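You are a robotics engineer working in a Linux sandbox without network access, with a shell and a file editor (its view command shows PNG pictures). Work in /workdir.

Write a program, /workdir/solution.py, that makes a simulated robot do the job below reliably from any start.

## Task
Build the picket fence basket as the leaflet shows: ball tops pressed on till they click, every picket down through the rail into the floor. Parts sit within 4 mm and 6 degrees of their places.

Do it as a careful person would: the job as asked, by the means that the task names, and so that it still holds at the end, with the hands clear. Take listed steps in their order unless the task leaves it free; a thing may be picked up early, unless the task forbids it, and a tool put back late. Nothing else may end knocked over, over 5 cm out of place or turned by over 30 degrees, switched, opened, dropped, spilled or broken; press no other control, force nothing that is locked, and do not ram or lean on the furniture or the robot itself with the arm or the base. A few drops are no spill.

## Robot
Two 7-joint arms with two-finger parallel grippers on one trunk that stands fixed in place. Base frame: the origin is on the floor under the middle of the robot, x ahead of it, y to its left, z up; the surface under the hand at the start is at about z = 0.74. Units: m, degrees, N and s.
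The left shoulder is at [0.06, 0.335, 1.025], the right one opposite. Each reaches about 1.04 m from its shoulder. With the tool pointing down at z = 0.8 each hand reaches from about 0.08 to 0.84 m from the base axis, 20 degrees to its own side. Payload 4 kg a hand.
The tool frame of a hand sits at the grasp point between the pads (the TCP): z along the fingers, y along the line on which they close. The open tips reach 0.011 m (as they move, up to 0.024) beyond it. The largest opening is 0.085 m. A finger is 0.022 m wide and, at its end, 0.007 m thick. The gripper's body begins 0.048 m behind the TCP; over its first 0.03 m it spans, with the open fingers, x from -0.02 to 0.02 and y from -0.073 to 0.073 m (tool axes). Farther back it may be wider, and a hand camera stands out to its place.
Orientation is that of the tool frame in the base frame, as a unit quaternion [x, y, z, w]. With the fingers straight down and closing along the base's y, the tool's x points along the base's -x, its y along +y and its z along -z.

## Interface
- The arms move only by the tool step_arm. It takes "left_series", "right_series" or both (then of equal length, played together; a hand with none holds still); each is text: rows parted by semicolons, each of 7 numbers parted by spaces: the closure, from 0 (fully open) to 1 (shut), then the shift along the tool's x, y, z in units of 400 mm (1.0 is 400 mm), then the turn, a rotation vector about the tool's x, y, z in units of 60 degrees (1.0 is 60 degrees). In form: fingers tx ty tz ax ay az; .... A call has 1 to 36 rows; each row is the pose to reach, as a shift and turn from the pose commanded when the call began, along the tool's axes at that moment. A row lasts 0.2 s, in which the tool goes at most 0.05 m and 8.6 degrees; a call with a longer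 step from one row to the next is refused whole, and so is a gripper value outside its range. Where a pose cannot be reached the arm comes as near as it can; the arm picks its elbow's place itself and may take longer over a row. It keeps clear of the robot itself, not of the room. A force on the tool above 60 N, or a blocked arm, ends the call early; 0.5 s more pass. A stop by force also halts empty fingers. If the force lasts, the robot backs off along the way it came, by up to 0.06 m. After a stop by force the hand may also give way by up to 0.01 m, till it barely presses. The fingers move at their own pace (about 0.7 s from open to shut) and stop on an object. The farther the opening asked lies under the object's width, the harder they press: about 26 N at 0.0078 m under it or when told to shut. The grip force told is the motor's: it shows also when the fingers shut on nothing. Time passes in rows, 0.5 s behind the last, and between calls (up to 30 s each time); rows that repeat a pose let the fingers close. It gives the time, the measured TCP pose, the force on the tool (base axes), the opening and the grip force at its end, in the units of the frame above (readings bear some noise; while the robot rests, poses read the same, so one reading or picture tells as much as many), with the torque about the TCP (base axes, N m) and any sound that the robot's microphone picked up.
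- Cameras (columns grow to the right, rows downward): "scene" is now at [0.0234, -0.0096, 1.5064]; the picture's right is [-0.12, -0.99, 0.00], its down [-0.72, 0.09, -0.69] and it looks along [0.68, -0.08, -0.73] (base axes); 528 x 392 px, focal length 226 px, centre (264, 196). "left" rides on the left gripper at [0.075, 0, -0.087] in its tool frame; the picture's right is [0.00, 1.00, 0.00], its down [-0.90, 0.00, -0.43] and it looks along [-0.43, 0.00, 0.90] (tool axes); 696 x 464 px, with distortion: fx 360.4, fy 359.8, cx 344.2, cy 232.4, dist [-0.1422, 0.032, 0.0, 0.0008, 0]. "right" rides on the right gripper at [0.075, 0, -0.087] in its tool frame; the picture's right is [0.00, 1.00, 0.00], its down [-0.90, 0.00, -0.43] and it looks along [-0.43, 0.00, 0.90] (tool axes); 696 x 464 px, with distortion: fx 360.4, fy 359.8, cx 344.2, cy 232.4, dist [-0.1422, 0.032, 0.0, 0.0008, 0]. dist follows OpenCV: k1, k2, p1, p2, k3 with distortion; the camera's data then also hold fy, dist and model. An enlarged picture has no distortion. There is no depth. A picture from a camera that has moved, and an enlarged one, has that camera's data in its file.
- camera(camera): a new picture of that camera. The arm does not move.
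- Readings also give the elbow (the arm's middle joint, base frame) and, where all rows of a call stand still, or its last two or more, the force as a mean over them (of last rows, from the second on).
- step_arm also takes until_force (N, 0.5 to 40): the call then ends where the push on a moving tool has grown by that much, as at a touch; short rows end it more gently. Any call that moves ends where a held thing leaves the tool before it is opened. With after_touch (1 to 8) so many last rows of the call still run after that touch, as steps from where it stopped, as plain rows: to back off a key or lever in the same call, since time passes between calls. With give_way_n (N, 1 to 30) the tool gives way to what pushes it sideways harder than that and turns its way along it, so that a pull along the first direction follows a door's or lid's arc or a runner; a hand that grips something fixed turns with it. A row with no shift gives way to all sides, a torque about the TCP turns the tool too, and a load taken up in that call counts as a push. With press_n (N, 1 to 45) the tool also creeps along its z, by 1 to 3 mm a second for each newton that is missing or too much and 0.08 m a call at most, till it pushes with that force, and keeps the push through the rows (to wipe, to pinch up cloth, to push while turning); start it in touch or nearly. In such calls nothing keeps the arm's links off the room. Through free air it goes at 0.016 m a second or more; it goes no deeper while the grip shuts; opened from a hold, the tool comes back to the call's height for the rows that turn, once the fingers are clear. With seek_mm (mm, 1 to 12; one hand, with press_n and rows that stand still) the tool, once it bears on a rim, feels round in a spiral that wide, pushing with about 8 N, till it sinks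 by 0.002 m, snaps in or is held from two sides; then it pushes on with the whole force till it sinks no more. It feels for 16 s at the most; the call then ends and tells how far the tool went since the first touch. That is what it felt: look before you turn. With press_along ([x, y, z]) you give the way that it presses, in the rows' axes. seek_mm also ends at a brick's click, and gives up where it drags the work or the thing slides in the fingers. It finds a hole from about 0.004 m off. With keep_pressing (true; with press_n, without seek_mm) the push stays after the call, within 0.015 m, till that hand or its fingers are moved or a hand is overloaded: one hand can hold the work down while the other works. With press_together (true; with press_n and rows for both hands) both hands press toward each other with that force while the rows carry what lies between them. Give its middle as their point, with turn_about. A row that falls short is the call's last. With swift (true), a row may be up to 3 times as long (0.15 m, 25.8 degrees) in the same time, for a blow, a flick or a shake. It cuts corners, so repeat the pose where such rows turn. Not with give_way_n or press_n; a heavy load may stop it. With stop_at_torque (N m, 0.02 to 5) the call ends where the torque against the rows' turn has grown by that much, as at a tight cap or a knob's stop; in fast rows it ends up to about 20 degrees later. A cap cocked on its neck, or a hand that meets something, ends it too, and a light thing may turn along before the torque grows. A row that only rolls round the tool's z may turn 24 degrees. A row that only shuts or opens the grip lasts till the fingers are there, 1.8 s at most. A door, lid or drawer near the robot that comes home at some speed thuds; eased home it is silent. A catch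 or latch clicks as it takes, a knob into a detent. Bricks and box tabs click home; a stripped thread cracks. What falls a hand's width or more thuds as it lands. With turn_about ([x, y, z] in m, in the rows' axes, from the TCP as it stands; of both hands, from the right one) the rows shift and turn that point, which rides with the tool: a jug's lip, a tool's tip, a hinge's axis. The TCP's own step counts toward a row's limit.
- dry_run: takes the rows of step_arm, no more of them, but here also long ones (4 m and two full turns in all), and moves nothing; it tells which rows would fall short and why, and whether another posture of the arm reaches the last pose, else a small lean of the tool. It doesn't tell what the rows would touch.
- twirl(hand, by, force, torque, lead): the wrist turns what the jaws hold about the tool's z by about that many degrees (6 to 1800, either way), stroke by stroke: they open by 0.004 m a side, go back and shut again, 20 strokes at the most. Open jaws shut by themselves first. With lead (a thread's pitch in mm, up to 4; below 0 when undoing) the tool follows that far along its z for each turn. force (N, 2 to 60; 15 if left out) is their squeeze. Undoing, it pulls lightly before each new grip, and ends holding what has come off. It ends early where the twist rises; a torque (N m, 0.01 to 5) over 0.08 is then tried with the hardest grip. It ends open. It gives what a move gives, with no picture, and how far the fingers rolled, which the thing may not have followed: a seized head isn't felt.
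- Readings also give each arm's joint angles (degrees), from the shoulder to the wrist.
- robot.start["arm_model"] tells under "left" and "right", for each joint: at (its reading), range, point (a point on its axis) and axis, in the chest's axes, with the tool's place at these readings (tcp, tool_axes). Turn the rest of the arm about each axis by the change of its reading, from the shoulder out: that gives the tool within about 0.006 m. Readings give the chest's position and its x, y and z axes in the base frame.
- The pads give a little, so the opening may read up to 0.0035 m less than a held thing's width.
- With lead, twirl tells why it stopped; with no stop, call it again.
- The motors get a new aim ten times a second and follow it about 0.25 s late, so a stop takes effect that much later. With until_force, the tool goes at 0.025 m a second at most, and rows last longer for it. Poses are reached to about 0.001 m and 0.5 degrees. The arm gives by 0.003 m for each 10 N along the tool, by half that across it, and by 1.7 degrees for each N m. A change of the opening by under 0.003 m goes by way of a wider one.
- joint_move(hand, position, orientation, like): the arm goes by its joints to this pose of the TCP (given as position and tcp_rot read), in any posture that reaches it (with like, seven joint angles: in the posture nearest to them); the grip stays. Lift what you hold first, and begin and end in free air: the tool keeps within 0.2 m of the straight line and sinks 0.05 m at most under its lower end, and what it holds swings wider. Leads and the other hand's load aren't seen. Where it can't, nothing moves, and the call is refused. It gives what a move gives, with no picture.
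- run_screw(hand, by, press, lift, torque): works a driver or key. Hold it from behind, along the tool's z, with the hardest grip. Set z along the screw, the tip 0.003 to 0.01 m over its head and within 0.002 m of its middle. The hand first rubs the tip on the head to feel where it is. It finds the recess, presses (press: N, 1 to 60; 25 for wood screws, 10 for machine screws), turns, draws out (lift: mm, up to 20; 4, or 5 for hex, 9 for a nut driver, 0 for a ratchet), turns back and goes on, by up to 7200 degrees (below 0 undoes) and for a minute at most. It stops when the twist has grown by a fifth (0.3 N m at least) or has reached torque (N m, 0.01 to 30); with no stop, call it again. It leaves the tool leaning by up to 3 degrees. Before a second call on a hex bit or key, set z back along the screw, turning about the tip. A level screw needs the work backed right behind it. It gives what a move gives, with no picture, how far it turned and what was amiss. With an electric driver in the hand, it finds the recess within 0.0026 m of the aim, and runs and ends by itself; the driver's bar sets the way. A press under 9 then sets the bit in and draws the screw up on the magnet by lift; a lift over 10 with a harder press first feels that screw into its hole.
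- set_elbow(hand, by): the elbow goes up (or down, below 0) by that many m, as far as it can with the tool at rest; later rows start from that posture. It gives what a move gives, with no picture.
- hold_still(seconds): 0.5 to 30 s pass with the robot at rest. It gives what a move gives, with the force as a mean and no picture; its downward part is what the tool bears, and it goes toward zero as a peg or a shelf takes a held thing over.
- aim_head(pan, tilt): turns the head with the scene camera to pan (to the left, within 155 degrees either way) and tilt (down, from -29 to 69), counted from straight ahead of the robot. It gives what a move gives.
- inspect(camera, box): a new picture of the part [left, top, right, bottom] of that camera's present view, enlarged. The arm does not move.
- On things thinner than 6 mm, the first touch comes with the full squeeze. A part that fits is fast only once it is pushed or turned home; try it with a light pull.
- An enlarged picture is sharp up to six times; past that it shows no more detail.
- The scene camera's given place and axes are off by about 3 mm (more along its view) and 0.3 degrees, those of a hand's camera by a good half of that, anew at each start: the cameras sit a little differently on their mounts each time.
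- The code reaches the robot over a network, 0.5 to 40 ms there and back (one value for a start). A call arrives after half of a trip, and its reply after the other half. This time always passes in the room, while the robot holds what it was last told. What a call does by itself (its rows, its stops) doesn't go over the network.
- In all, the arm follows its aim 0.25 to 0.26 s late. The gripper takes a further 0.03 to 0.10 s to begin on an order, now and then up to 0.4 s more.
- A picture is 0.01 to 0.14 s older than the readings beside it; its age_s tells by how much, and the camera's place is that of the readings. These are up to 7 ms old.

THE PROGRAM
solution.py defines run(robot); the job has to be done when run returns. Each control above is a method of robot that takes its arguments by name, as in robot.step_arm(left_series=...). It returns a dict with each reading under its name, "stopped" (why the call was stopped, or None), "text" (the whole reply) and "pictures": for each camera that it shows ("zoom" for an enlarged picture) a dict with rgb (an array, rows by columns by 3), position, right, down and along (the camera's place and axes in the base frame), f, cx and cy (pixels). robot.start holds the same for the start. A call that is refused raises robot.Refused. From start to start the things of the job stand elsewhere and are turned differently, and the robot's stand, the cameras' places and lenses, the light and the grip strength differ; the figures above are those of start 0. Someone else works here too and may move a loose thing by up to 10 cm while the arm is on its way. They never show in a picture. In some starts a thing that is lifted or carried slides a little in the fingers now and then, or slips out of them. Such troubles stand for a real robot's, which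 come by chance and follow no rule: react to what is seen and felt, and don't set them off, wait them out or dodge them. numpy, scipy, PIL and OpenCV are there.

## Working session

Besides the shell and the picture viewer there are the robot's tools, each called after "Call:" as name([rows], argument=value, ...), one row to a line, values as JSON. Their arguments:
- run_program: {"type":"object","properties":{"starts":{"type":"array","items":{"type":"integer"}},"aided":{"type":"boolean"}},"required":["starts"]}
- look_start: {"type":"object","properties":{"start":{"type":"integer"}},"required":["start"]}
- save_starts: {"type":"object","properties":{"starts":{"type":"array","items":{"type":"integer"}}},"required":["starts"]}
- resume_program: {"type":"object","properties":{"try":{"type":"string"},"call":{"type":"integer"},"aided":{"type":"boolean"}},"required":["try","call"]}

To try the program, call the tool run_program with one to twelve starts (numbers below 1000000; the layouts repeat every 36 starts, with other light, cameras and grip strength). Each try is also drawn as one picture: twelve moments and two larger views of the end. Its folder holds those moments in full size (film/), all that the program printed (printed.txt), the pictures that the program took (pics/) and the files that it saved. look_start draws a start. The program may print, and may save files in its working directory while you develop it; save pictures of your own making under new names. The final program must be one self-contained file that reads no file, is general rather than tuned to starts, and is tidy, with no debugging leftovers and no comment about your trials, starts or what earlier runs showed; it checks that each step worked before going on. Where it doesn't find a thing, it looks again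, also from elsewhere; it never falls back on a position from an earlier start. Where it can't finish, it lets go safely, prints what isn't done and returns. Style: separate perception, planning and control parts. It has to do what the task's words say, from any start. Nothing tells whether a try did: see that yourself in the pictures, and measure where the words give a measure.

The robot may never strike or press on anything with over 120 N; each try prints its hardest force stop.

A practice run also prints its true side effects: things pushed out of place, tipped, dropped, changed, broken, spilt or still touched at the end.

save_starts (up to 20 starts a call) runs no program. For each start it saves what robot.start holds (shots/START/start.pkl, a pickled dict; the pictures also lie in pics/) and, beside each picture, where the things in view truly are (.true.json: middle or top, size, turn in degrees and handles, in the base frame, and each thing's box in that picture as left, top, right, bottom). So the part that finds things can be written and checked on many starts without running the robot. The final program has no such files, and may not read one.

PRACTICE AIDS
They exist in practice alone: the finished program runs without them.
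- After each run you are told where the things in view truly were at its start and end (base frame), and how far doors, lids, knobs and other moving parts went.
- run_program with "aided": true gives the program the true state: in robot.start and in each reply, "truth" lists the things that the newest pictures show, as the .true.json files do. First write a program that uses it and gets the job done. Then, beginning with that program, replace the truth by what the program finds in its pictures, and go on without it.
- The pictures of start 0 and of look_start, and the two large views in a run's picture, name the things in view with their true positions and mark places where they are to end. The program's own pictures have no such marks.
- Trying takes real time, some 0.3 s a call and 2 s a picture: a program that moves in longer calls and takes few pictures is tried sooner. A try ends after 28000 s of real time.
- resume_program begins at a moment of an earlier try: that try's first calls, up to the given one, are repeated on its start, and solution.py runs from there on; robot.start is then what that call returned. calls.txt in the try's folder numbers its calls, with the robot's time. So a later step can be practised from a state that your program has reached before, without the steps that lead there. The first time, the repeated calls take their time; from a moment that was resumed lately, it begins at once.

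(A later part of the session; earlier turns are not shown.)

```bash
cd /workdir; cat src/45_search.py src/50_plan.py
```

```text
# The ranges of log(red / green) and log(green / blue) that each paint shows, from full light to shade.
PAINTS = {"white": ((0.02, 0.07), (0.24, 0.33)), "pink": ((0.33, -0.10), (0.70, 0.22)),
          "red": ((0.60, -0.20), (2.00, 0.35)), "wood": ((0.17, 0.32), (0.42, 0.68))}


def has_paint(log_colours, colour):
    tint, (low, high) = -np.diff(log_colours), PAINTS[colour]
    return np.all((tint > low) & (tint < high), -1) & (log_colours[..., 0] > (4.1 if colour == "white" else 3.7))


def straight_edges(view):
    """The picture's straight edges, each as its two end pixels."""
    detector = cv2.createLineSegmentDetector(quant=1.2)
    layers = (90 * (view.log[..., 1] - 2.9), 128 + 130 * (warmth(view.log) - 0.4))
    found = [detector.detect(np.clip(layer, 0, 255).astype(np.uint8))[0] for layer in layers]
    return np.concatenate([np.zeros((0, 1, 4))] + [edges for edges in found if edges is not None]).reshape(-1, 2, 2)


def known_outline(kit, parts, eye):
    """The edges of the tray and of the parts whose poses are known."""
    outlines = [carry_outline(kit, openings_outline(0, FLOOR_HOLE_RADIUS))]
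    for x0, x1, y0, y1, top in [(*MAT_X, *MAT_Y, TABLE_Z)] + TRAY_BLOCKS:
        box = Shape("block", (((MAT_Z, (y1 - y0) / 2), (top, (y1 - y0) / 2)),), x1 - x0)
        parts = parts + [(box, kit @ shift((x0 + x1) / 2, (y0 + y1) / 2, 0))]
    for shape, pose in parts:
        local, edges = carry(inverse(pose), eye), shape_edges(shape)
        facing = np.any(np.sum(edges[:, 2:] * (local - edges[:, :1]), -1) > 0, 1) & bool(shape.thickness)
        outlines += [carry_outline(pose, edges[facing, :3]), carry_outline(pose, silhouette(shape, local))]
    return np.concatenate(outlines)


@cache
def cutout(shape):
    """A part as a flat figure: its rim, points inside it, and the way from its middle plane to a face.

    A stick's rim also has samples beyond its ends, where no edge may run on.
    """
    if shape is RAIL:
        rims = [edge_rectangle(0, 0, RAIL_THICKNESS / 2, half, outward, 0.025)
                for half, outward in ((RAIL_HALF, 1), (RAIL_WINDOW, -1))]
        return np.concatenate(rims), rims[0][:, 0] - 0.004 * rims[0][:, 2], RAIL_THICKNESS / 2 * EZ
    corners = [(0, width, z) for z, width in ((shape.foot, 0), *shape.profile, (shape.top, 0))]
    side = np.concatenate([edge_line(a, b, unit(np.cross(np.subtract(b, a), EX)), 0.009)
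                           for a, b in itertools.pairwise(corners) if np.linalg.norm(np.subtract(b, a)) > 0.0045])
    beyond = [[(0, shape.half_width(0.05), z), EZ, EY] for past in (0.01, 0.02, 0.03) for z in (-past, shape.top + past)]
    side = np.concatenate([side, beyond])
    inside = np.linspace(shape.foot + 0.004, shape.top - 0.008, 14)[:, None] * EZ
    return np.concatenate([side, side * (1, -1, 1)]), inside, shape.thickness / 2 * EX


class Clues:
    """What a view tells of a missing part: its paint, and edges that no known thing accounts for."""

    BINS = 16

    def __init__(self, view, known, colour):
        self.view, edges = view, straight_edges(view)
        self.paint = has_paint(cv2.GaussianBlur(view.log, (0, 0), 0.8), colour)
        strokes = view.project(known[:, :1] + np.array([[-0.002], [0.002]]) * known[:, 1:2])
        ways = unit(edges[:, 1] - edges[:, 0])
        along = edges[:, 0] + np.linspace(0.05, 0.95, 10)[:, None, None] * (edges[:, 1] - edges[:, 0])
        explained = self.look_up(self.distance_maps(strokes), along, ways) < 2
        painted = np.any([self.paint[self.cells(along + step * ways[:, ::-1] * (1, -1))] for step in (-3, 3)], 0)
        painted &= view.depth[self.cells(along)] > 0.15
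        self.edges = edges[(explained.mean(0) < 0.7) & (painted.mean(0) > 0.5)]
        self.to_any, self.to_fresh = self.distance_maps(edges), self.distance_maps(self.edges)

    def bin_of(self, ways):
        return np.arctan2(ways[..., 1], ways[..., 0]) / np.pi * self.BINS

    def cells(self, pixels):
        index = np.clip(np.rint(pixels), 0, self.view.size - 1).astype(int)
        return index[..., 1], index[..., 0]

    def distance_maps(self, edges):
        """For each direction, how many pixels away the nearest edge of about that direction lies."""
        edges = edges[np.all(self.view.inside(edges, -50), 1)]
        bins, maps = self.bin_of(edges[:, 1] - edges[:, 0]), []
        for number in range(self.BINS):
            alike = np.abs((bins - number + self.BINS / 2) % self.BINS - self.BINS / 2) < 1.1
            drawn = cv2.polylines(np.ones(self.paint.shape, np.uint8), list(np.rint(edges[alike]).astype(np.int32)), False, 0)
            maps.append(np.minimum(cv2.distanceTransform(drawn, cv2.DIST_L2, 3), 99))
        return np.array(maps)

    def look_up(self, maps, pixels, ways):
        return maps[(np.rint(self.bin_of(ways)).astype(int) % self.BINS, *self.cells(pixels))]

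    def edge_votes(self, points, tangents, slack):
        """1 on a fresh edge, 0 on a known one or out of sight, below 0 where no edge shows."""
        pixels = self.view.project(points)
        ways = self.view.project(points + 0.001 * tangents) - pixels
        reach = np.maximum(slack / self.view.pixel_size(points), 1.2)
        fresh, near = (np.exp(-(self.look_up(maps, pixels, ways) / reach) ** 2) for maps in (self.to_fresh, self.to_any))
        return (fresh + 0.5 * (near - 1)) * self.view.shows(points, pixels)

    def votes(self, shape, poses, slack):
        """How well the view bears out each of these poses of a part: at most 1, and 0 if it can't tell."""
        rim, inside, face = cutout(shape)
        axes, places = np.swapaxes(poses[:, :3, :3], 1, 2), origin(poses)[:, None]
        sight = unit(self.view.eye - places[:, 0] - shape.middle @ axes)
        if not shape.thickness:
            across = unit(np.cross(axes[:, 2], sight))
            axes = np.stack([np.cross(across, axes[:, 2]), across, axes[:, 2]], 1)
        local = np.sum(axes * sight[:, None], -1)
        side = -np.sign(local @ face)[:, None] * np.sign(local @ rim[:, 2].T)
        edges = self.edge_votes(places + (rim[:, 0] + side[..., None] * face) @ axes, rim[:, 1] @ axes, slack)
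        beyond = np.abs(rim[:, 0, 2] - shape.middle[2]) > shape.middle[2] + 0.005
        edges[:, beyond] = -2 * np.maximum(edges[:, beyond], 0)
        inside = places + inside @ axes
        pixels = self.view.project(inside)
        paint = np.where(self.paint[self.cells(pixels)], 0.2, -1) * self.view.shows(inside, pixels)
        return 0.8 * np.mean(edges * np.sqrt(1.0001 - (local @ rim[:, 1].T) ** 2), 1) + paint.mean(1)


def lines_in_space(first, second, floor_z):
    """The stretches of line that fresh edges in two views could have in common, as pairs of ends."""
    a, b = (clues.view.rays(clues.edges[np.linalg.norm(np.diff(clues.edges, axis=1)[:, 0], axis=1) > 10])
            for clues in (first, second))
    planes_a, planes_b = unit(np.cross(a[:, 0], a[:, 1]))[:, None], unit(np.cross(b[:, 0], b[:, 1]))[None]
    base, ways = second.view.eye - first.view.eye, np.cross(planes_a, planes_b)

    def hits(eye, rays, planes, base):
        return eye + rays * ((planes @ base)[..., None] / (np.sum(rays * planes[:, :, None], -1) + 1e-12))[..., None]

    ends = np.concatenate([hits(first.view.eye, a[:, None], planes_b, base),
                           hits(second.view.eye, b[None], planes_a, -base)], 2)
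    order = np.argsort(np.sum(ends * ways[:, :, None], -1), -1)
    shared = np.take_along_axis(ends, order[..., 1:3, None], 2)
    lengths, heights = np.linalg.norm(shared[..., 1, :] - shared[..., 0, :], axis=-1), shared[..., 2] - floor_z
    return shared[(order[..., 0] // 2 != order[..., 1] // 2) & (np.linalg.norm(ways, axis=-1) > 0.1)
                  & (lengths > 0.012) & (lengths < 0.21) & np.all((heights > TABLE_Z - 0.005) & (heights < 0.19), -1)]


def best_lines(all_clues, floor_z, count=20):
    """Distinct lines in space, those first that have most fresh edges along them in all views."""
    lines = np.concatenate([lines_in_space(a, b, floor_z) for a, b in itertools.combinations(all_clues, 2)])
    if not len(lines):
        return
    middles, ways = lines.mean(1), unit(lines[:, 1] - lines[:, 0])
    points = middles[:, None] + np.linspace(-0.06, 0.06, 25)[:, None] * ways[:, None]
    votes = sum(clues.edge_votes(points, ways[:, None], 0.0015) for clues in all_clues)
    support = np.maximum(votes - 1, 0).sum(1)
    while count and support.max() > 1:
        best, count = np.argmax(support), count - 1
        yield middles[best], ways[best]
        support[(np.abs(ways @ ways[best]) > 0.99)
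                & (np.linalg.norm(np.cross(middles - middles[best], ways[best]), axis=1) < 0.005)] = 0


def poses_along(shape, point, way):
    """Poses of a part that have one of its long edges on a line."""
    if shape is RAIL:
        edges = [shift(0, 0, RAIL_THICKNESS / 2) @ turn(90 * i * EZ) @ shift(half[i], 0, 0) @ turn(90 * EX)
                 for half in (RAIL_HALF, RAIL_WINDOW) for i in (0, 1)]
    else:
        edges = [shift(shape.middle + shape.half_width(0.05) * EY) @ turn(flip * EY) for flip in (0, 180)]
    line = shift(point) @ turn(swing(EZ, way))
    rolls = np.array([turn(roll * EZ) for roll in range(0, 360, 15)])
    slides = np.array([shift(slide * EZ) for slide in np.arange(-0.066, 0.067, 0.006)])
    return (line @ rolls[:, None, None] @ slides[:, None] @ inverse(np.array(edges))).reshape(-1, 4, 4)


def search_part(all_clues, shape, floor_z, guesses):
    """Poses that a missing part may have, best first, each with its mean vote."""
    random = np.random.default_rng(0)

    def best_of(poses, slack):
        votes = np.mean([clues.votes(shape, poses, slack) for clues in all_clues], 0)
        return votes.max(), poses[np.argmax(votes)]

    def polished(pose):
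        for size in (0.004, 0.003, 0.002, 0.002, 0.001, 0.001, 0.0005):
            steps = size * random.normal(size=(250, 6)) * (random.random((250, 6)) < 0.5)
            moves = np.tile(np.eye(4), (250, 1, 1))
            moves[1:, :3, :3] = Rotation.from_rotvec(steps[1:, 3:] * (12, 12, 10 if shape is RAIL else 50)).as_matrix()
            moves[1:, :3, 3] = steps[1:, :3]
            vote, pose = best_of(pose @ shift(shape.middle) @ moves @ shift(-shape.middle), max(size * 0.8, 0.0015))
        return vote, pose

    rough = [best_of(poses_along(shape, *line), 0.003) for line in best_lines(all_clues, floor_z)]
    rough = sorted(rough, key=lambda fit: -fit[0])[:6] + [best_of(np.array(guesses), 0.003)]
    return sorted((polished(pose) for _, pose in rough), key=lambda fit: -fit[0])


def measure_part(views, shape, pose):
    """Refines a part's pose on close views. Also gives the share of its outline that fits."""
    lit_face = shape in (PICKET, HEART) and abs(pose[2, 0]) > 0.6

    def outline(eye):
        samples = silhouette(shape, eye + shape.middle)
        if lit_face:
            samples[:, 0, 0] = np.sign(eye[0]) * shape.thickness / 2
        return carry_outline(shift(-shape.middle), samples)

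    flips = (0, 180) if shape is POST else (180 * (shape is RAIL and tilt_of(pose) > 90),)
    freedom = [0.004, 0.004, 0.006, 3, 3, 10 if shape.thickness else 0]
    fits = [fit_outline(views, pose @ shift(shape.middle) @ turn(flip * EY), outline, freedom,
                        (0.004, 0.003, 0.002, 0.001), any_change) for flip in flips]
    centred, share = max(fits, key=lambda fit: fit[1])
    log("flips", [fit[1] for fit in fits])
    return centred @ shift(-shape.middle), share


def painted_share(views, shape, pose, colour):
    """The share of a part's visible middle line that has its paint."""
    points = carry(pose, cutout(shape)[1])
    seen = np.concatenate([has_paint(view.colours(points), colour)[view.shows(points, view.project(points))]
                           for view in views])
    return seen.sum() / max(len(seen), 4)


# ----------------------------------------------------------------------------------------------
# Planning
# ----------------------------------------------------------------------------------------------

SIDES = {"left": 1, "right": -1}
FINGERS_DOWN = np.diag([-1.0, 1, -1, 1])
CAMERA_PLACE = np.array([0.075, 0, -0.087])
WRIST = Shape("wrist", (((-0.200, 0.046), (-0.160, 0.046)), ((-0.160, 0.038), (-0.100, 0.038))))
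FULL_OPENING, FINGERTIP = 0.085, 0.024
ROW_SHIFT, ROW_TURN = 0.040, 7.2


def tool_axes(yaw, pitch=0.0):
    """At yaw 0 the hand's camera is on the robot's side; a positive pitch lifts it."""
    return turn(yaw * EZ) @ FINGERS_DOWN @ turn(pitch * EY)


class Arm:
    """An arm's reach and postures. bench: the tray's pose when first seen, in the bench's middle."""

    SWIVEL = 12

    def __init__(self, side, model, chest):
        self.side, self.sign, self.bench = side, SIDES[side], np.eye(4)
        self.points, self.axes = carry(chest, model["point"]), np.array(model["axis"])
        self.readings, self.limits = np.array(model["at"]), np.array(model["range"])
        self.tool = chest @ shift(model["tcp"])
        self.tool[:3, :3] = np.transpose(model["tool_axes"])
        self.shoulder = self.points[1]
        chain = [*self.points[1::2], origin(self.tool)]
        self.upper, self.fore, self.hand = np.linalg.norm(np.diff(chain, axis=0), axis=1)
        self.straight_tool, _, straight_axes = self.links(np.zeros(7))
        self.senses = np.sign(straight_axes.sum(1))

    @property
    def rest(self):
        y = np.clip(origin(self.bench)[1] + self.sign * (BENCH_HALF - 0.17), -0.46, 0.46)
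        return shift(0.46, y, 1.08) @ tool_axes(140 * self.sign)

    def serves(self, point):
        """Whether the hand may work here while the other one rests."""
        return self.sign * carry(inverse(self.bench), point)[1] > -0.15

    def links(self, joints):
        """The tool's pose and each joint's place and axis."""
        pose, points, axes = np.eye(4), [], []
        for point, joint_axis, angle in zip(self.points, self.axes, joints - self.readings):
            points.append(carry(pose, point))
            axes.append(pose[:3, :3] @ joint_axis)
            pose = pose @ shift(point) @ turn(joint_axis * angle) @ shift(-point)
        return pose @ self.tool, np.array(points), np.array(axes)

    def is_clear(self, joints):
        """Whether a posture is off the joints' ends, the head and whatever stands beside the bench."""
        tool, points, _ = self.links(joints)
        across = carry(inverse(self.bench), [points[3], points[5], origin(tool)])[:, 1]
        return (np.all((joints > self.limits[:, 0] + 2) & (joints < self.limits[:, 1] - 2))
                and np.all(np.abs(across) < BENCH_HALF - 0.105) and np.hypot(*points[3, :2]) > 0.2)

    def tracked(self, joints, path):
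        """The postures along a path when the joints move as little as they can."""
        for goal in path:
            for share in (1 / 3, 1 / 2, 1):
                tool, points, axes = self.links(joints)
                jacobian = np.vstack([np.cross(axes, origin(tool) - points).T, axes.T])
                miss = np.r_[origin(goal) - origin(tool), np.radians(turn_of(goal @ inverse(tool)))]
                step = jacobian.T @ np.linalg.solve(jacobian @ jacobian.T + 1e-6 * np.eye(6), miss)
                joints = joints + share * np.degrees(step)
            yield joints

    def can_follow(self, joints, path):
        return all(self.is_clear(after) and after[3] > 10 and np.abs(after - before).max() < 35
                   for before, after in itertools.pairwise(itertools.chain([joints], self.tracked(joints, path))))

    def posture_for(self, joints, start, path):
        """A posture at start, near the present one, from which the path can be followed; or None."""
        postures = [self.joints(start, swivel) for swivel in (12, 0, 25, -12, 40, -25, 55, -40)]
        return next((posture for posture in postures if self.can_follow(posture, path)
                     and all(map(self.is_clear, np.linspace(joints, posture, 6)[1:]))), None)

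    def joints(self, poses, swivel=SWIVEL):
        """Joint angles, within a few degrees, with the elbow swung outward from its highest place."""
        line = origin(poses) - self.hand * axis(poses, 2) - self.shoulder
        length, along = np.linalg.norm(line, axis=-1, keepdims=True), unit(line)
        left = unit(np.cross(EZ, along))
        aside = np.cos(np.radians(swivel)) * np.cross(along, left) + np.sin(np.radians(swivel)) * self.sign * left
        cosine = np.clip((self.upper ** 2 + length ** 2 - self.fore ** 2) / (2 * self.upper * length),
                         -0.99999, 0.99999)
        upper = cosine * along + np.sqrt(1 - cosine ** 2) * aside
        fore = unit(line - self.upper * upper)
        hinge = unit(np.cross(upper, fore))

        def link_frame(link):
            return np.stack([np.cross(hinge, link), hinge, link], -1)

        def ball_joint(m, way):
            return [np.arctan2(way * m[..., 1, 2], way * m[..., 0, 2]), way * np.arccos(np.clip(m[..., 2, 2], -1, 1)),
                    np.arctan2(way * m[..., 2, 1], -way * m[..., 2, 0])]

        shoulder = link_frame(upper)
        wrist = np.swapaxes(link_frame(fore), -1, -2) @ poses[..., :3, :3] @ self.straight_tool[:3, :3].T
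        angles = [*ball_joint(shoulder, np.where(shoulder[..., 2, 0] < 0, 1, -1)),
                  np.arccos(np.clip(np.sum(upper * fore, -1), -1, 1)), *ball_joint(wrist, 1)]
        return np.degrees(np.stack(angles, -1)) * self.senses

    def strain(self, poses):
        """0 for an easy pose, more near the joints' ends or a straight joint, infinite out of reach."""
        joints = self.joints(poses)
        outward = self.sign * carry(inverse(self.bench), origin(poses) - self.hand * axis(poses, 2))[..., 1]
        bend, wrist, roll = (np.abs(joints[..., i]) for i in (3, 5, 6))
        room = np.stack([bend, self.limits[3, 1] - bend, wrist, self.limits[5, 1] - wrist,
                         self.limits[6, 1] - roll, BENCH_HALF - outward, outward + BENCH_HALF], -1)
        least, easy = np.array([[16, 4, 12, 6, 25, 0.13, 0.38], [40, 14, 25, 20, 75, 0.2, 0.5]])
        strain = 3 * np.sum(np.maximum((easy - room) / (easy - least), 0) ** 2, -1)
        return np.where(np.all(room >= least, -1), strain, np.inf)


def spread(start, end, spacing):
    distance = np.linalg.norm(np.subtract(end, start))
    return np.linspace(start, end, int(np.ceil(distance / spacing)) + 1)


def box_points(low, high, spacing):
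    ticks, faces = [spread(a, b, spacing) for a, b in zip(low, high)], []
    for i in range(3):
        face = ticks[:i] + [ticks[i][[0, -1]]] + ticks[i + 1:]
        faces.append(np.stack(np.meshgrid(*face), -1).reshape(-1, 3))
    return np.concatenate(faces)


@cache
def shape_points(shape, spacing):
    """Points on a part's surface, in its frame."""
    if shape is RAIL:
        points = box_points((-RAIL_HALF[0], -RAIL_HALF[1], 0), (*RAIL_HALF, RAIL_THICKNESS), spacing)
        openings = [(0, 0, RAIL_WINDOW)] + [(x, y, np.roll(SLOT_HALF, angle // 90)) for _, x, y, angle in PICKET_PLACES]
        return points[np.all([np.any(np.abs(points[:, :2] - (x, y)) >= half, 1) for x, y, half in openings], 0)]
    corners = [(shape.foot, 0), *shape.profile, (shape.top, 0)]
    sections = np.concatenate([spread(a, b, spacing) for a, b in itertools.pairwise(corners)])
    half = shape.thickness / 2
    return np.concatenate([
        box_points((-half, -width, z), (half, width, z), spacing) if half
        else edge_circle(z * EZ, width, 1, count=int(2 * np.pi * width / spacing) + 1)[:, 0]
        for z, width in sections])


@cache
def tray_points(spacing):
    return np.concatenate([box_points((x0, y0, MAT_Z), (x1, y1, top), spacing) for x0, x1, y0, y1, top in TRAY_BLOCKS])


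@cache
def leaflet_points(spacing):
    ridge = carry(turn(LEAFLET_LEAN * EY), LEAFLET_HEIGHT * EZ)
    slopes = np.concatenate([spread(0 * EX, ridge, 1.4 * spacing), spread(ridge, 1.7 * ridge[0] * EX, 1.4 * spacing)])
    return (slopes[:, None] + spread(-LEAFLET_HALF * EY, LEAFLET_HALF * EY, spacing)).reshape(-1, 3)


@cache
def hand_points(opening, spacing=0.0035):
    """Points on the hand's surface, in the tool frame."""
    inner = opening / 2
    finger = [(FINGERTIP, 0.011, inner + 0.007), (0.018, 0.011, inner + 0.013), (-0.012, 0.011, inner + 0.014),
              (-0.018, 0.015, inner + 0.031), (-0.030, 0.019, inner + 0.035), (-0.066, 0.019, 0.067)]
    sections = np.concatenate([spread(a, b, spacing) for a, b in itertools.pairwise(finger)])
    finger = np.concatenate([spread((*a, z), (*b, z), spacing) for z, x, y in sections
                             for a, b in itertools.pairwise([(x, inner), (x, y), (-x, y), (-x, inner), (x, inner)])])
    lens = shift(CAMERA_PLACE) @ turn(-25.5 * EY)
    return np.concatenate([
        finger, finger * (1, -1, 1),
        box_points((-0.019, -0.040, -0.048), (0.019, 0.040, -0.048), spacing),
        box_points((-0.055, -0.020, -0.083), (-0.030, 0.020, -0.083), spacing),
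        box_points((-0.055, -0.020, -0.125), (-0.055, 0.020, -0.083), spacing * 2),
        box_points((0.035, -0.046, -0.165), (0.080, 0.046, -0.138), spacing * 2),
        shape_points(WRIST, spacing * 2),
        edge_circle(-0.100 * EZ, 0.038, 1, count=72)[:, 0],
        carry(lens, box_points((-0.013, -0.013, -0.026), (0.013, 0.013, 0), spacing)),
        carry(lens, box_points((-0.050, -0.006, -0.008), (-0.013, 0.006, -0.008), spacing)),
    ])


class Relief:
    """The heights of all that stands on the table, also grown by each of several margins."""

    CELL, CORNER, CELLS = 0.001, np.array([-0.45, -0.70]), np.array([1050, 1400])
    MARGINS = (0.001, 0.002, 0.004, 0.007, 0.011, 0.020)

    def __init__(self, kit, leaflet, parts):
        self.kit, self.leaflet, self.parts = kit, leaflet, parts
        self.ground = np.full(self.CELLS, TABLE_Z, np.float32)
        for x0, x1, y0, y1, top in [(*MAT_X, *MAT_Y, MAT_Z)] + TRAY_BLOCKS:
            (i0, i1), (j0, j1) = self.cells(np.array([(x0, y0), (x1, y1)]))
            self.ground[i0:i1 + 1, j0:j1 + 1] = top
        self.heights = self.ground.copy()
        clouds = [carry(pose, shape_points(shape, 0.7 * self.CELL)) for shape, pose in parts]
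        if leaflet is not None:
            clouds.append(carry(leaflet, leaflet_points(0.7 * self.CELL)))
        for cloud in clouds:
            local = carry(inverse(kit), cloud)
            np.maximum.at(self.heights, self.cells(local), local[:, 2].astype(np.float32))
        self.grown, grown, flat = [], self.heights, np.maximum(self.ground, MAT_Z) + 0.001
        for before, margin in itertools.pairwise((0,) + self.MARGINS):
            size = 2 * round((margin - before) / self.CELL) + 1
            grown = cv2.dilate(grown, cv2.getStructuringElement(cv2.MORPH_ELLIPSE, (size, size)))
            self.grown.append(np.where(grown > flat, grown + margin / 2, grown))

    @cached_property
    def bare(self):
        return Relief(self.kit, self.leaflet, [])

    @cached_property
    def tree(self):
        return KDTree(np.concatenate([carry(pose, shape_points(shape, 0.002)) for shape, pose in self.parts]))

    def cells(self, local):
        index = np.clip(np.rint((local[..., :2] - self.CORNER) / self.CELL), 0, self.CELLS - 1).astype(int)
        return index[..., 0], index[..., 1]

    def height_at(self, points):
        return origin(self.kit)[2] + self.heights[self.cells(carry(inverse(self.kit), points))]

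    def ground_at(self, points):
        return origin(self.kit)[2] + self.ground[self.cells(carry(inverse(self.kit), points))]

    def clearance(self, pose, points):
        """The widest margin with which a body can come straight down to this pose; 0 if it can't."""
        local = carry(inverse(self.kit) @ pose, points)
        for margin, grown in zip(self.MARGINS[::-1], self.grown[::-1]):
            local = local[local[:, 2] < grown[self.cells(local)]]
            if not len(local):
                return margin
        return 0.0

    def room(self, pose, points):
        """The widest margin round a body at this pose, where it may reach under other things."""
        margin = self.bare.clearance(pose, points)
        if margin:
            margin = min(margin, self.tree.query(carry(pose, points), distance_upper_bound=0.012)[0].min() - 0.0005)
        return max((less for less in self.MARGINS if less <= margin), default=0.0)

    def lift(self, pose, points):
        """How far over this pose a body is free to move sideways."""
        local = carry(inverse(self.kit) @ pose, points)
        return np.max(np.maximum(self.grown[-1][self.cells(local)], 0) - local[:, 2]) + 0.010

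    def hover(self, pose, points):
        return raised(pose, max(self.lift(pose, points), 0))


def straight_path(start, end, step=ROW_SHIFT, twist_like=0.0):
    """Poses a row apart, from after start to end. The lean and the twist change evenly."""
    leans = [swing(-EZ, axis(pose, 2)) for pose in (start, end)]
    yaws = [yaw_of(turn(-lean) @ pose @ FINGERS_DOWN) for lean, pose in zip(leans, (start, end))]
    twist = wrap(yaws[1] - yaws[0] - twist_like) + twist_like
    way, lean = origin(end) - origin(start), leans[1] - leans[0]
    count = max(1, int(np.ceil(max(np.linalg.norm(way) / step, np.hypot(np.linalg.norm(lean), twist) / ROW_TURN))))
    while True:
        path = [shift(origin(start) + way * a) @ turn(leans[0] + lean * a) @ tool_axes(yaws[0] + twist * a)
                for a in np.linspace(0, 1, count + 1)]
        if all(gap(a, b)[1] <= ROW_TURN + 0.5 for a, b in itertools.pairwise(path)):
            return path[1:]
        count += 1


def crossing_path(arm, relief, start, end, points):
    """A path up from start and over all obstacles to a pose at or above end."""
    rolls = arm.joints(np.array([start, end]))[:, 6]
    line = [start] + straight_path(start, end, 0.012, twist_like=arm.sign * (rolls[0] - rolls[1]))
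    needs = np.array([origin(pose)[2] + relief.lift(pose, points) for pose in line])
    needs[[0, -1]] = np.maximum(needs[[0, -1]], (origin(start)[2], origin(end)[2]))
    heights = needs.copy()
    for i, j in itertools.combinations(range(len(line)), 2):
        heights[i:j + 1] = np.maximum(heights[i:j + 1], np.linspace(needs[i], needs[j], j - i + 1))
    arch = [raised(pose, height - origin(pose)[2]) for pose, height in zip(line, heights)]
    path = straight_path(start, arch[0], 0.03) + arch[:1] if heights[0] > origin(start)[2] else [start]
    for pose, following in itertools.pairwise(arch[1:]):
        distance, angle = gap(path[-1], following)
        if distance > ROW_SHIFT or angle > ROW_TURN:
            path += straight_path(path[-1], pose)
    return path + straight_path(path[-1], arch[-1])


def routes(arm, relief, start, end, points):
    """Paths from start to over end: the direct one, then ones by way of easy poses."""
    yield crossing_path(arm, relief, start, end, points)
    for like in (end, start):
        easy = shift(origin(arm.rest) * (1, 0.5, 0.95) - origin(like)) @ like
        first = crossing_path(arm, relief, start, easy, points)
        yield first + crossing_path(arm, relief, first[-1], end, points)


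def viewing_pose(target, yaw, pitch, distance, off_axis=12):
    """A tool pose whose camera sees the target clear of the fingers, this far off the tool's z."""
    return (shift(target) @ tool_axes(yaw, pitch)
            @ shift(-CAMERA_PLACE - distance * axis(turn(-off_axis * EY), 2)))
```

```bash
cd /workdir; cat src/55_grasp.py src/58_bench.py
```

```text
NARROWNESS = dict(zip(Relief.MARGINS, (24, 12, 4, 1.2, 0.3, 0)))
SLIDE_ALLOWANCE = 0.010

# A rough grasp lets the part turn as the fingers shut; only a fitting one leaves room to put it in its place.
ROUGH, FIRM, FITTING = range(3)


@dataclass(frozen=True, eq=False)
class Grasp:
    """A tool pose in a part's frame, with the part's width there and the opening in which to come."""
    tool: np.ndarray
    width: float
    opening: float
    cost: float = 0.0
    grade: int = FITTING

    def has_caught(self, width):
        return abs(width - self.width) < (0.008 if self.grade == ROUGH else 0.003)


def pinch(point, yaw, pitch, depth):
    """A tool pose that has this point between the pads, this deep behind the fingertips."""
    return shift(point) @ tool_axes(yaw, pitch) @ shift(0, 0, depth - FINGERTIP)


def pinch_reaching(point, yaw, pitch, depth, way):
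    """A pinch on the line through a point along a way, whose fingertips reach just as far as that point."""
    tool = pinch(point, yaw, pitch, depth)
    corners = carry(tool, [(x, 0, FINGERTIP) for x in (-0.011, 0.011)])
    return shift(-way * np.max((corners - point) @ way)) @ tool


def ball_grasps():
    for pitch in (*np.arange(-60, 61, 7.5), -112, -97, -82, 82, 97, 112):
        for depth, aside, cost in ((0.012, 0, 0), (0.009, 0, 0.5), (0.005, 0, 2.5), (0.005, 0.006, 4)):
            yield Grasp(pinch(0 * EZ, 0, pitch, depth) @ shift(aside * np.sign(pitch), 0, 0), 0.024, 0.036, cost,
                        FITTING if abs(pitch) <= 45 and not aside else FIRM)
    lying = turn(BALL_LYING_TILT * EY)
    for yaw, pitch in itertools.product((30, 60, 90, 120, 150, 210, 240, 270, 300, 330), (-20, 0, 20)):
        tool = pinch_reaching(carry(lying, BALL.middle) - 0.009 * EZ, yaw, pitch, 0.009, -EZ)
        yield Grasp(inverse(lying) @ tool, 0.028, 0.042, 5, ROUGH)


def rail_grasps():
    for (x, y, yaw, cost), flip, pitch in itertools.product(((-0.064, 0, 90, 0), (0, 0.088, 0, 6)), (0, 180),
                                                            (-30, -15, 0, 15, 30)):
        for z, extra in ((-0.007, 0), (0.001, 4)):
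            yield Grasp(pinch_reaching((x, y, z), yaw + flip, pitch, 0.011, -EZ), 0.024, 0.040,
                        cost + extra + abs(pitch) / 15)


def stick_grasps(shape):
    """Pinches from the top end, and crosswise ones for a stick that has fallen."""
    width = shape.thickness or 0.018
    heights = {POST: (0.060, 0.080), PICKET: (0.1105, 0.118, 0.124), HEART: (0.130, 0.142)}[shape]
    for (rank, height), pitch in itertools.product(enumerate(heights), np.arange(-45, 46, 7.5)):
        yield Grasp(pinch_reaching(height * EZ, 90, pitch, 0.012, -EZ), width, width + 0.017, 4 * rank)
    if shape is POST:
        places, bites = (0.027, 0.042, 0.058, 0.084), [(90, width, 0.0075, 0.016, 1), (90, width, 0.003, 0.006, 4)]
    else:
        places, bites = (0.014, 0.035, 0.058, 0.082, 0.112), [
            (90, width, 0.0075, 0.016, 2), (0, 0.024, 0.007, 0.014, 1),
            (0, 0.024, 0.0021, 0.014, 2), (0, 0.024, 0.0021, 0.005, 4)]
    for (yaw, across, past, slack, cost), z, angle, sign in itertools.product(bites, places, range(45, 136, 15), (-1, 1)):
        way = axis(tool_axes(yaw, 90 * sign), 2)
        tool = pinch_reaching(z * EZ + past * way, yaw, angle * sign, 0, way)
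        yield Grasp(raised(tool, -0.009 * np.cos(np.radians(angle))), across, across + slack, cost,
                    FITTING if shape is POST and angle <= 60 and z > 0.05 else FIRM)


@cache
def grasps_for(shape):
    return list(ball_grasps() if shape is BALL else rail_grasps() if shape is RAIL else stick_grasps(shape))


def like_poses(shape, pose):
    """The poses in which a part looks as in this one."""
    return np.array([pose @ turn(angle * EZ) for angle in range(0, 360, 180 if shape.thickness else 15)])


def loaded_hand(opening, shape, hold):
    """Points on the hand and on the part that it holds at this pose in the tool frame."""
    part = shape_points(shape, 0.005)
    return np.concatenate([hand_points(opening), carry(hold, part), carry(hold, part - SLIDE_ALLOWANCE * EZ)])


@dataclass
class Stance:
    """A way for one hand to hold a part at a pose. way_out leads from there to under the open sky."""
    side: str
    pose: np.ndarray
    grasp: Grasp
    way_out: np.ndarray
    cost: float
    roll: float

    @property
    def tool(self):
        return self.pose @ self.grasp.tool


def ways_out(relief, shape, pose):
    """Shifts that bring a part out from under other things, shortest first."""
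    core = shape.middle + (shape_points(shape, 0.002) - shape.middle) * (0 if shape.thickness else 0.8, 0.8, 0.88)
    start, ways = raised(pose, 0.003), []
    if shape is RAIL or (shape is not BALL and tilt_of(pose) < 12) or relief.clearance(start, core):
        ways.append(0 * EZ)
    for way in [axis(turn(heading * EZ), 0) for heading in range(0, 360, 45)] + [axis(pose, 2), -axis(pose, 2)]:
        for step in range(1, 25):
            moved = shift(0.005 * step * way) @ start
            if not relief.room(raised(moved, 0.002), core):
                break
            if step in (3, 6, 12, 24) and relief.clearance(moved, core) >= 0.007:
                ways.append(origin(moved) - origin(pose))
    return sorted(ways, key=np.linalg.norm)


def way_for_hand(relief, tool, points, ways):
    """The first of these ways by which a hand can come and go, with its cost; None if there is none."""
    room = None
    for way in ways:
        if way.any():
            room = relief.room(tool, points) if room is None else room
            if room < 0.002:
                return None
        margin = relief.clearance(shift(way) @ tool, points)
        for step in spread(0 * EZ, way, 0.01)[:-1]:
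            margin = margin and min(margin, relief.room(shift(step) @ tool, points))
        if margin >= (0.002 if way.any() else 0.001):
            return way, NARROWNESS[margin] + 3 * way.any() + np.linalg.norm(way) / 0.05
    return None


def stances(arms, relief, shape, pose, ways=(0 * EZ,), grasps=None):
    """The stances that are clear and in reach, by hand and grasp."""
    found, poses = defaultdict(list), like_poses(shape, pose)
    arms = [arm for arm in arms if arm.serves(carry(pose, shape.middle))]
    for grasp in grasps_for(shape) if grasps is None else grasps:
        tools = poses @ grasp.tool
        leans, slants = np.degrees(np.arccos(np.clip(-tools[:, 2, 2], -1, 1))), np.abs(tools[:, 2, 1])
        body, clear = loaded_hand(grasp.opening, shape, inverse(grasp.tool))[::3], []
        for i in np.flatnonzero((leans < 63) & (slants < (0.8 if shape.thickness else 0.3 if grasp.grade > ROUGH else 0.1))):
            access = way_for_hand(relief, tools[i], hand_points(grasp.opening), ways)
            if access:
                door = shift(access[0]) @ tools[i]
                clear.append((i, access[0], raised(door, max(relief.lift(door, body), 0.06)),
                              grasp.cost + access[1] + (leans[i] / 25) ** 2 + 6 * slants[i] ** 2))
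        for arm in arms if clear else ():
            numbers, exits, hovers, costs = map(np.array, zip(*clear))
            costs = costs + np.maximum(arm.strain(tools[numbers]), arm.strain(hovers))
            for like, way, cost, roll in zip(poses[numbers], exits, costs, arm.joints(tools[numbers])[:, 6]):
                if np.isfinite(cost):
                    found[arm.side, grasp].append(Stance(arm.side, like, grasp, way, cost, roll))
    return found


@dataclass
class Transfer:
    """A pick and a put. With an offer, the part changes hands at that pose of the first hand.

    spin then turns the part's frame of the pick into that of the put.
    """
    cost: float = np.inf
    pick: Stance = None
    put: Stance = None
    offer: np.ndarray = None
    spin: np.ndarray = None


def cheapest(options):
    return min(options, key=lambda option: option.cost, default=Transfer())


def best_transfer(picks, puts, side_costs):
    return cheapest(Transfer(pick.cost + put.cost + abs(pick.roll - put.roll) / 120 + side_costs[pick.side], pick, put)
                    for key in picks if key in puts for pick in picks[key] for put in puts[key])


def handovers(arms, shape, pick, puts):
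    """Transfers in which the other hand takes the part over, in the air above the bench's middle."""
    def effort(arm, tools, roll):
        from_its_side = (arm.sign * tools[:, 1, 2] < -0.35) & (tools[:, 2, 2] < -0.25)
        return np.where(from_its_side, arm.strain(tools) + np.abs(arm.joints(tools)[:, 6] - roll) / 120
                        + 2 * tools[:, 0, 2] ** 2 + 6 * (1 + tools[:, 2, 2]) ** 2, np.inf)

    giver, taker = sorted(arms, key=lambda arm: arm.side != pick.side)
    offers = np.array([shift(0.47, 0.03 * giver.sign, TABLE_HEIGHT + 0.32) @ tool_axes(yaw, pitch)
                       for yaw in range(0, 360, 15) for pitch in range(-70, 71, 10)])
    giving = effort(giver, offers, pick.roll)
    offers, giving = offers[np.isfinite(giving)], giving[np.isfinite(giving)]
    first_hand = KDTree(carry(pick.grasp.tool, hand_points(pick.grasp.opening)))
    for put in [cheapest(options) for (side, _), options in puts.items() if side == taker.side and len(offers)]:
        for spin in like_poses(shape, np.eye(4))[::1 if shape.thickness else 3]:
            second_hand = carry(spin @ put.grasp.tool, hand_points(put.grasp.opening)[::3])
            if np.isinf(first_hand.query(second_hand, distance_upper_bound=0.012)[0]).all():
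                costs = giving + effort(taker, offers @ inverse(pick.grasp.tool) @ spin @ put.grasp.tool, put.roll)
                if np.isfinite(costs.min()):
                    yield Transfer(pick.cost + put.cost + costs.min() + 2, pick, put, offers[np.argmin(costs)], spin)


def best_handover(arms, shape, picks, puts):
    best = Transfer()
    for pick in sorted(map(cheapest, picks.values()), key=lambda pick: pick.cost)[:40]:
        if pick.cost + 6 < best.cost:
            best = cheapest([best, *handovers(arms, shape, pick, puts)])
    return best


def easiest(arm, start, options):
    """Of pairs of a pose and its cost, the pose that suits the arm best; None if none is in reach."""
    if not options:
        return None
    poses, costs = map(np.array, zip(*options))
    costs = costs + arm.strain(poses) + np.abs(arm.joints(poses)[:, 6] - arm.joints(start)[6]) / 120
    return poses[np.argmin(costs)] if np.isfinite(costs.min()) else None


def viewpoint(arm, relief, start, target, distance, yaws, sight, slant_cost):
    """A free pose from which a hand sees the target, about along this sight. yaws: each with its cost."""
    options = []
    for (yaw, cost), pitch, off_axis in itertools.product(yaws, range(-36, 49, 12), (12, 18)):
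        pose = relief.hover(viewing_pose(target, yaw, pitch, distance, off_axis), hand_points(FULL_OPENING)[::3])
        options.append((pose, cost + slant_cost * np.linalg.norm(swing(target - carry(pose, CAMERA_PLACE), sight))))
    return easiest(arm, start, options)


def pressing_pose(arm, relief, start, top):
    """A pose in which the shut fingertips lie on a part's top."""
    tools = [(pinch(top, yaw, pitch, 0), pitch) for yaw in range(0, 360, 30) for pitch in range(-20, 21, 10)]
    margins = [relief.clearance(tool, hand_points(0)) for tool, _ in tools]
    return easiest(arm, start, [(tool, NARROWNESS[margin] + (pitch / 8) ** 2)
                                for (tool, pitch), margin in zip(tools, margins) if margin])


PUSHING_GRASPS = [grasp for grasp in grasps_for(PICKET) if not grasp.cost and round(tilt_of(grasp.tool)) in (165, 180)]
PUSHING_HEIGHT = 0.002


def pushers(height, tips_easily):
    """Ways to push a thing along x, with the shut fingertips or with a held picket, from the origin on.

    Each is a grasp or None, the tool's pose, the points of the hand and its picket, and a cost.
    A thing that tips easily is best pushed at its foot, by a picket that leans back.
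    """
    bare = [(None, tool_axes(yaw, pitch), abs(pitch) / 15 + 9 * tips_easily)
            for yaw in range(0, 360, 90) for pitch in (-30, -15, 0, 15, 30)]
    armed = [(grasp, turn(lean * EY) @ turn(flip * EZ) @ grasp.tool, 4 + abs(lean + 16) / 10 + 6 * tips_easily * (lean >= 0))
             for lean in (-32, -16, 0, 14) for flip in (0, 180) for grasp in PUSHING_GRASPS]
    for grasp, tool, cost in bare + armed:
        points = hand_points(0)[::2]
        if grasp:
            points = np.concatenate([points, carry(inverse(grasp.tool), shape_points(PICKET, 0.003))])
        x, y, z = carry(tool, points).T
        low = z < z.min() + height - PUSHING_HEIGHT
        yield grasp, shift(-x[low].max(), -y[low].mean(), PUSHING_HEIGHT - z.min()) @ tool, points, cost


def free_pushes(relief, shape, pose):
    """For each way along which a part can slide on its level: the frame at its rear, and how far it may go."""
    body, middle = carry(pose, shape_points(shape, 0.003)), carry(pose, shape.middle)
    level = body[:, 2].min()
    core = middle + 0.94 * (body - middle)
    if shape is BALL:
        headings = yaw_of(relief.kit) + np.arange(0, 360, 7.5)
    else:
        headings = yaw_of(pose @ turn(-90 * EY)) + np.array([0, -8, 8, 180, 172, 188, 90, 270])
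    for heading in headings:
        way, lengths = axis(turn(heading * EZ), 0), []
        for length in np.arange(0.01, 0.2, 0.01):
            end, moved = middle + length * way, core + length * way
            if (np.max(relief.height_at(moved) - moved[:, 2], initial=0, where=relief.height_at(moved) < level + 0.05) > 0.002
                    or relief.tree.query(moved, distance_upper_bound=0.002)[0].min() < 0.0012
                    or np.abs(relief.ground_at(end + edge_circle(0 * EZ, 0.0085, 1)[:, 0]) - level).max() > 0.003
                    or np.max(relief.ground_at(moved)) > level + 0.003
                    or carry(inverse(relief.kit), end)[0] < MAT_X[0] - 0.022):
                break
            lengths.append(length)
        if lengths:
            rear = middle + (np.min((body - middle) @ way) - 0.003) * way
            yield shift(*rear[:2], level) @ turn(heading * EZ), np.array(lengths)


def plain_pinches(shape, pose):
    """A sample of the pinches that take a part from about above, each as a tool pose and an opening."""
    pinches = [(tool, grasp.opening) for grasp in grasps_for(shape) for tool in like_poses(shape, pose) @ grasp.tool
               if tilt_of(tool) > 148 and abs(tool[2, 1]) < 0.1]
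    return [pinches[i] for i in np.random.default_rng(0).permutation(len(pinches))[:90]]


def pinching_cost(arms, relief, pinches, push):
    tools = shift(push) @ np.array([tool for tool, _ in pinches])
    in_reach = np.any([(arm.strain(tools) < 4) & arm.serves(origin(tools).mean(0)) for arm in arms], 0)
    costs = sorted(NARROWNESS.get(relief.clearance(tool, hand_points(opening)[::2]), 60) if reached else 60
                   for tool, (_, opening), reached in zip(tools, pinches, in_reach))
    return 0.8 * costs[0] + 0.2 * np.mean(costs[:20]) if costs[0] < 10 else np.inf


@dataclass
class Stroke:
    """A push from the tool pose start, with the fingertips or with a picket held in this grasp."""
    cost: float
    side: str
    grasp: Grasp
    start: np.ndarray
    push: np.ndarray


def strokes(arms, relief, shape, pose):
    """Strokes that push a part to where a hand can take it, best first."""
    found, pinches = [], plain_pinches(shape, pose)
    tools = list(pushers(np.ptp(carry(pose, shape_points(shape, 0.003))[:, 2]), tilt_of(pose) < 20))
    for rear, lengths in free_pushes(relief, shape, pose) if pinches else ():
        pushes = lengths[:, None] * axis(rear, 0)
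        ends = lengths / 0.04 + [pinching_cost(arms, relief, pinches, push) for push in pushes]
        for grasp, tool, points, cost in tools if np.isfinite(ends.min()) else ():
            track = np.array([shift(push) @ rear @ tool for push in (0 * EX, *pushes)])
            margins = list(itertools.takewhile(bool, (relief.clearance(step, points) for step in track)))
            narrow = np.array([NARROWNESS[margin] / 2 for margin in margins] + [np.inf] * (len(track) - len(margins)))
            for arm in arms if len(margins) > 1 else ():
                strain = np.maximum(arm.strain(track), arm.strain(raised(track, 0.18 if grasp else 0.1)))
                effort = np.maximum.accumulate(np.where(list(map(arm.serves, origin(track))), narrow + strain, np.inf))
                costs = cost + ends + effort[1:]
                found.append(Stroke(costs.min(), arm.side, grasp, track[0], pushes[np.argmin(costs)]))
    return sorted((stroke for stroke in found if np.isfinite(stroke.cost)), key=lambda stroke: stroke.cost)


@dataclass(eq=False)
class Place:
    """Where a part may go, in the kit's frame. mouths: the heights over it at which it must find a hole."""
    shape: Shape
    pose: np.ndarray
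    mouths: tuple = ()
    colour: str = ""
    step: int = 0

    @property
    def grade(self):
        """The least grade of grasp with which a part can be put here."""
        return FITTING if self.step else FIRM if tilt_of(self.pose) < 5 else ROUGH

    def __str__(self):
        x, y, _ = origin(self.pose) * 1000
        return f"{self.colour} {self.shape.name} at ({x:.0f}, {y:.0f}) mm from the floor's middle".strip()


@dataclass(eq=False)
class Part:
    """A part with its last known pose.

    state: 'known', 'unsure' (to be measured), 'lost' (to be searched for) or 'missing' (searched for in vain).
    vetted: whether it was considered, since it came to lie there, if it has to be moved out of the way.
    """
    shape: Shape
    pose: np.ndarray
    colour: str = ""
    state: str = "known"
    place: Place = None
    vetted: bool = False
    attempts: int = 0
    failed_grasps: tuple = ()

    def __str__(self):
        return f"{self.colour} {self.shape.name}".strip()

    @property
    def paint(self):
        return self.colour or ("wood" if self.shape is POST else "white")

    @property
    def middle(self):
        return carry(self.pose, self.shape.middle)

    @property
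    def points(self):
        return carry(self.pose, shape_points(self.shape, 0.004))

    @property
    def fitted(self):
        return self.place is not None and self.place.step > 0

    def put(self, pose, state="known", place=None):
        self.pose, self.state, self.place, self.vetted = pose, state, place, False


def leaflet_places():
    pin_top = POST_SEAT + POST.top
    return ([Place(POST, shift(x, y, POST_SEAT), (-POST_SEAT,), step=2) for x, y in HOLES]
            + [Place(RAIL, shift(0, 0, RAIL_SEAT), (pin_top - RAIL_SEAT,), step=3)]
            + [Place(BALL, shift(x, y, BALL_SEAT), (pin_top - BALL_SEAT - BALL.foot,), step=4) for x, y in HOLES]
            + [Place(HEART if colour == "red" else PICKET, shift(x, y, PICKET_SEAT) @ turn(angle * EZ),
                     (RAIL_SEAT + RAIL_THICKNESS - PICKET_SEAT, -PICKET_SEAT), colour, 5 if colour == "white" else 6)
               for colour, x, y, angle in PICKET_PLACES])


def holders(shape):
    """Places on the tray where a part can wait in the attitude in which it is fitted."""
    if shape is BALL:
        return [Place(BALL, shift(x, y, MAT_Z - BALL.foot))
                for x, y in ((-0.145, 0), (-0.145, -0.045), (-0.145, 0.045), (-0.145, -0.085), (-0.145, 0.085), (0, 0.25))]
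    if shape is RAIL:
        return [Place(RAIL, shift(RAIL_REST))]
    if shape is POST:
        return [Place(POST, shift(socket), (0.021,)) for socket in POST_SOCKETS]
    return [Place(shape, shift(socket), (0.023,)) for socket in PICKET_SOCKETS]


def beds(shape):
    """Places on the mat where a fallen part can be laid down, to be taken up in a better grip."""
    height, tilt = (BALL_RADIUS, BALL_LYING_TILT) if shape is BALL else (0.009, 90)
    middle = 0 * EZ if shape is BALL else shape.middle
    spots = [(-0.155, y, heading) for y in (0, -0.05, 0.05) for heading in (90, 270, 60, 120, 240, 300)]
    spots += [(0, 0.25, heading) for heading in (0, 180, 30, 150, 210, 330)]
    return [Place(shape, shift(x, y, MAT_Z + height) @ turn(heading * EZ) @ turn(tilt * EY) @ shift(-middle))
            for x, y, heading in spots if shape is not RAIL]


def open_spots(shape):
    """Places with no holder where a part can be stood."""
    return [Place(shape, shift(x, y, z - shape.foot) @ turn(90 * (shape is not RAIL) * EZ))
            for x, y, z in ((0.02, 0.25, MAT_Z), (0, 0, 0), (-0.135, 0, MAT_Z))]


class Bench:
    """What is known of the things on the bench."""

    def __init__(self):
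        self.kit = self.leaflet = None
        self.parts, self.places = [], leaflet_places()
        self.shaken = False

    def standing(self, *without):
        return [part for part in self.parts if part.state in ("known", "unsure") and part not in without]

    def strays(self, *without):
        return [part for part in self.standing(*without) if part.place is None]

    def loose(self, shape, colour=""):
        return [part for part in self.standing() if part.shape is shape and part.colour == colour and not part.fitted]

    def open_places(self):
        return [place for place in self.places if all(part.place is not place for part in self.parts)]

    def solids(self, *without):
        return [(part.shape, part.pose) for part in self.standing(*without)]

    def relief(self, *without):
        return Relief(self.kit, self.leaflet, self.solids(*without))

    def pose_of(self, place):
        return self.kit @ place.pose

    def free(self, places, part):
        """Those of the places that nothing but this part stands in or close to."""
        relief = self.relief(part)
        return [place for place in places if relief.clearance(
            raised(self.pose_of(place), max(place.mouths, default=0) + 0.002), shape_points(part.shape, 0.003)) >= 0.007]

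    def strays_over(self, part, pose):
        """The stray things that a part would touch on its way straight up from this pose."""
        sweep = KDTree(np.concatenate([carry(raised(pose, height), shape_points(part.shape, 0.004))
                                       for height in np.arange(0, 0.1, 0.006)]))
        return [other for other in self.strays(part) if sweep.query(other.points)[0].min() < 0.004]

    def has_room_for(self, part, pose):
        """Whether a part can be at this pose without sticking in the tray or in another part."""
        relief, core = self.relief(part), carry(pose, cutout(part.shape)[1])
        inside = np.any([shape.contains(carry(inverse(other), core)) for shape, other in relief.parts], 0)
        return np.mean((inside & (relief.tree.query(core)[0] < 0.01)) | (core[:, 2] < relief.ground_at(core) - 0.002)) < 0.35

    def settle(self, part, pose):
        """Records a part's measured pose, squared up with the socket or the level that it rests on."""
        shape, middle, tilt = part.shape, carry(pose, part.shape.middle), tilt_of(pose)
        for place in holders(shape):
            if place.mouths and tilt < 5 and np.linalg.norm(middle - carry(self.pose_of(place), shape.middle)) < 0.004:
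                return part.put(self.pose_of(place), place=place)
        if shape is POST or (shape is not RAIL and tilt > 30 and abs(pose[2, 1]) < 0.12):
            sunk = Relief(self.kit, None, []).ground_at(middle) + (shape.thickness / 2 or shape.half_width(0.05)) - middle[2]
            if abs(tilt - 90) < 2 and abs(sunk) < 0.002:
                middle, tilt = middle + sunk * EZ, 90
            heading = np.degrees(np.arctan2(pose[1, 2], pose[0, 2]))
            pose = shift(middle) @ turn(heading * EZ) @ turn(tilt * EY) @ shift(-shape.middle)
        part.put(pose)

    def move_kit(self, kit):
        for part in self.parts:
            if part.place:
                part.pose = kit @ inverse(self.kit) @ part.pose
        self.kit = kit

    def resting(self, ball):
        """A ball top's measured pose, set down on the level that it is nearest to."""
        rise = -BALL.foot if tilt_of(ball) < 45 else BALL_RADIUS
        levels = Relief(self.kit, None, []).ground_at(origin(ball) + edge_circle(0 * EZ, 0.003, 1)[:, 0]) + rise
        change = min(levels - origin(ball)[2], key=lambda change: abs(change - 0.002))
        return raised(ball, change) if -0.005 < change < 0.009 else ball
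```

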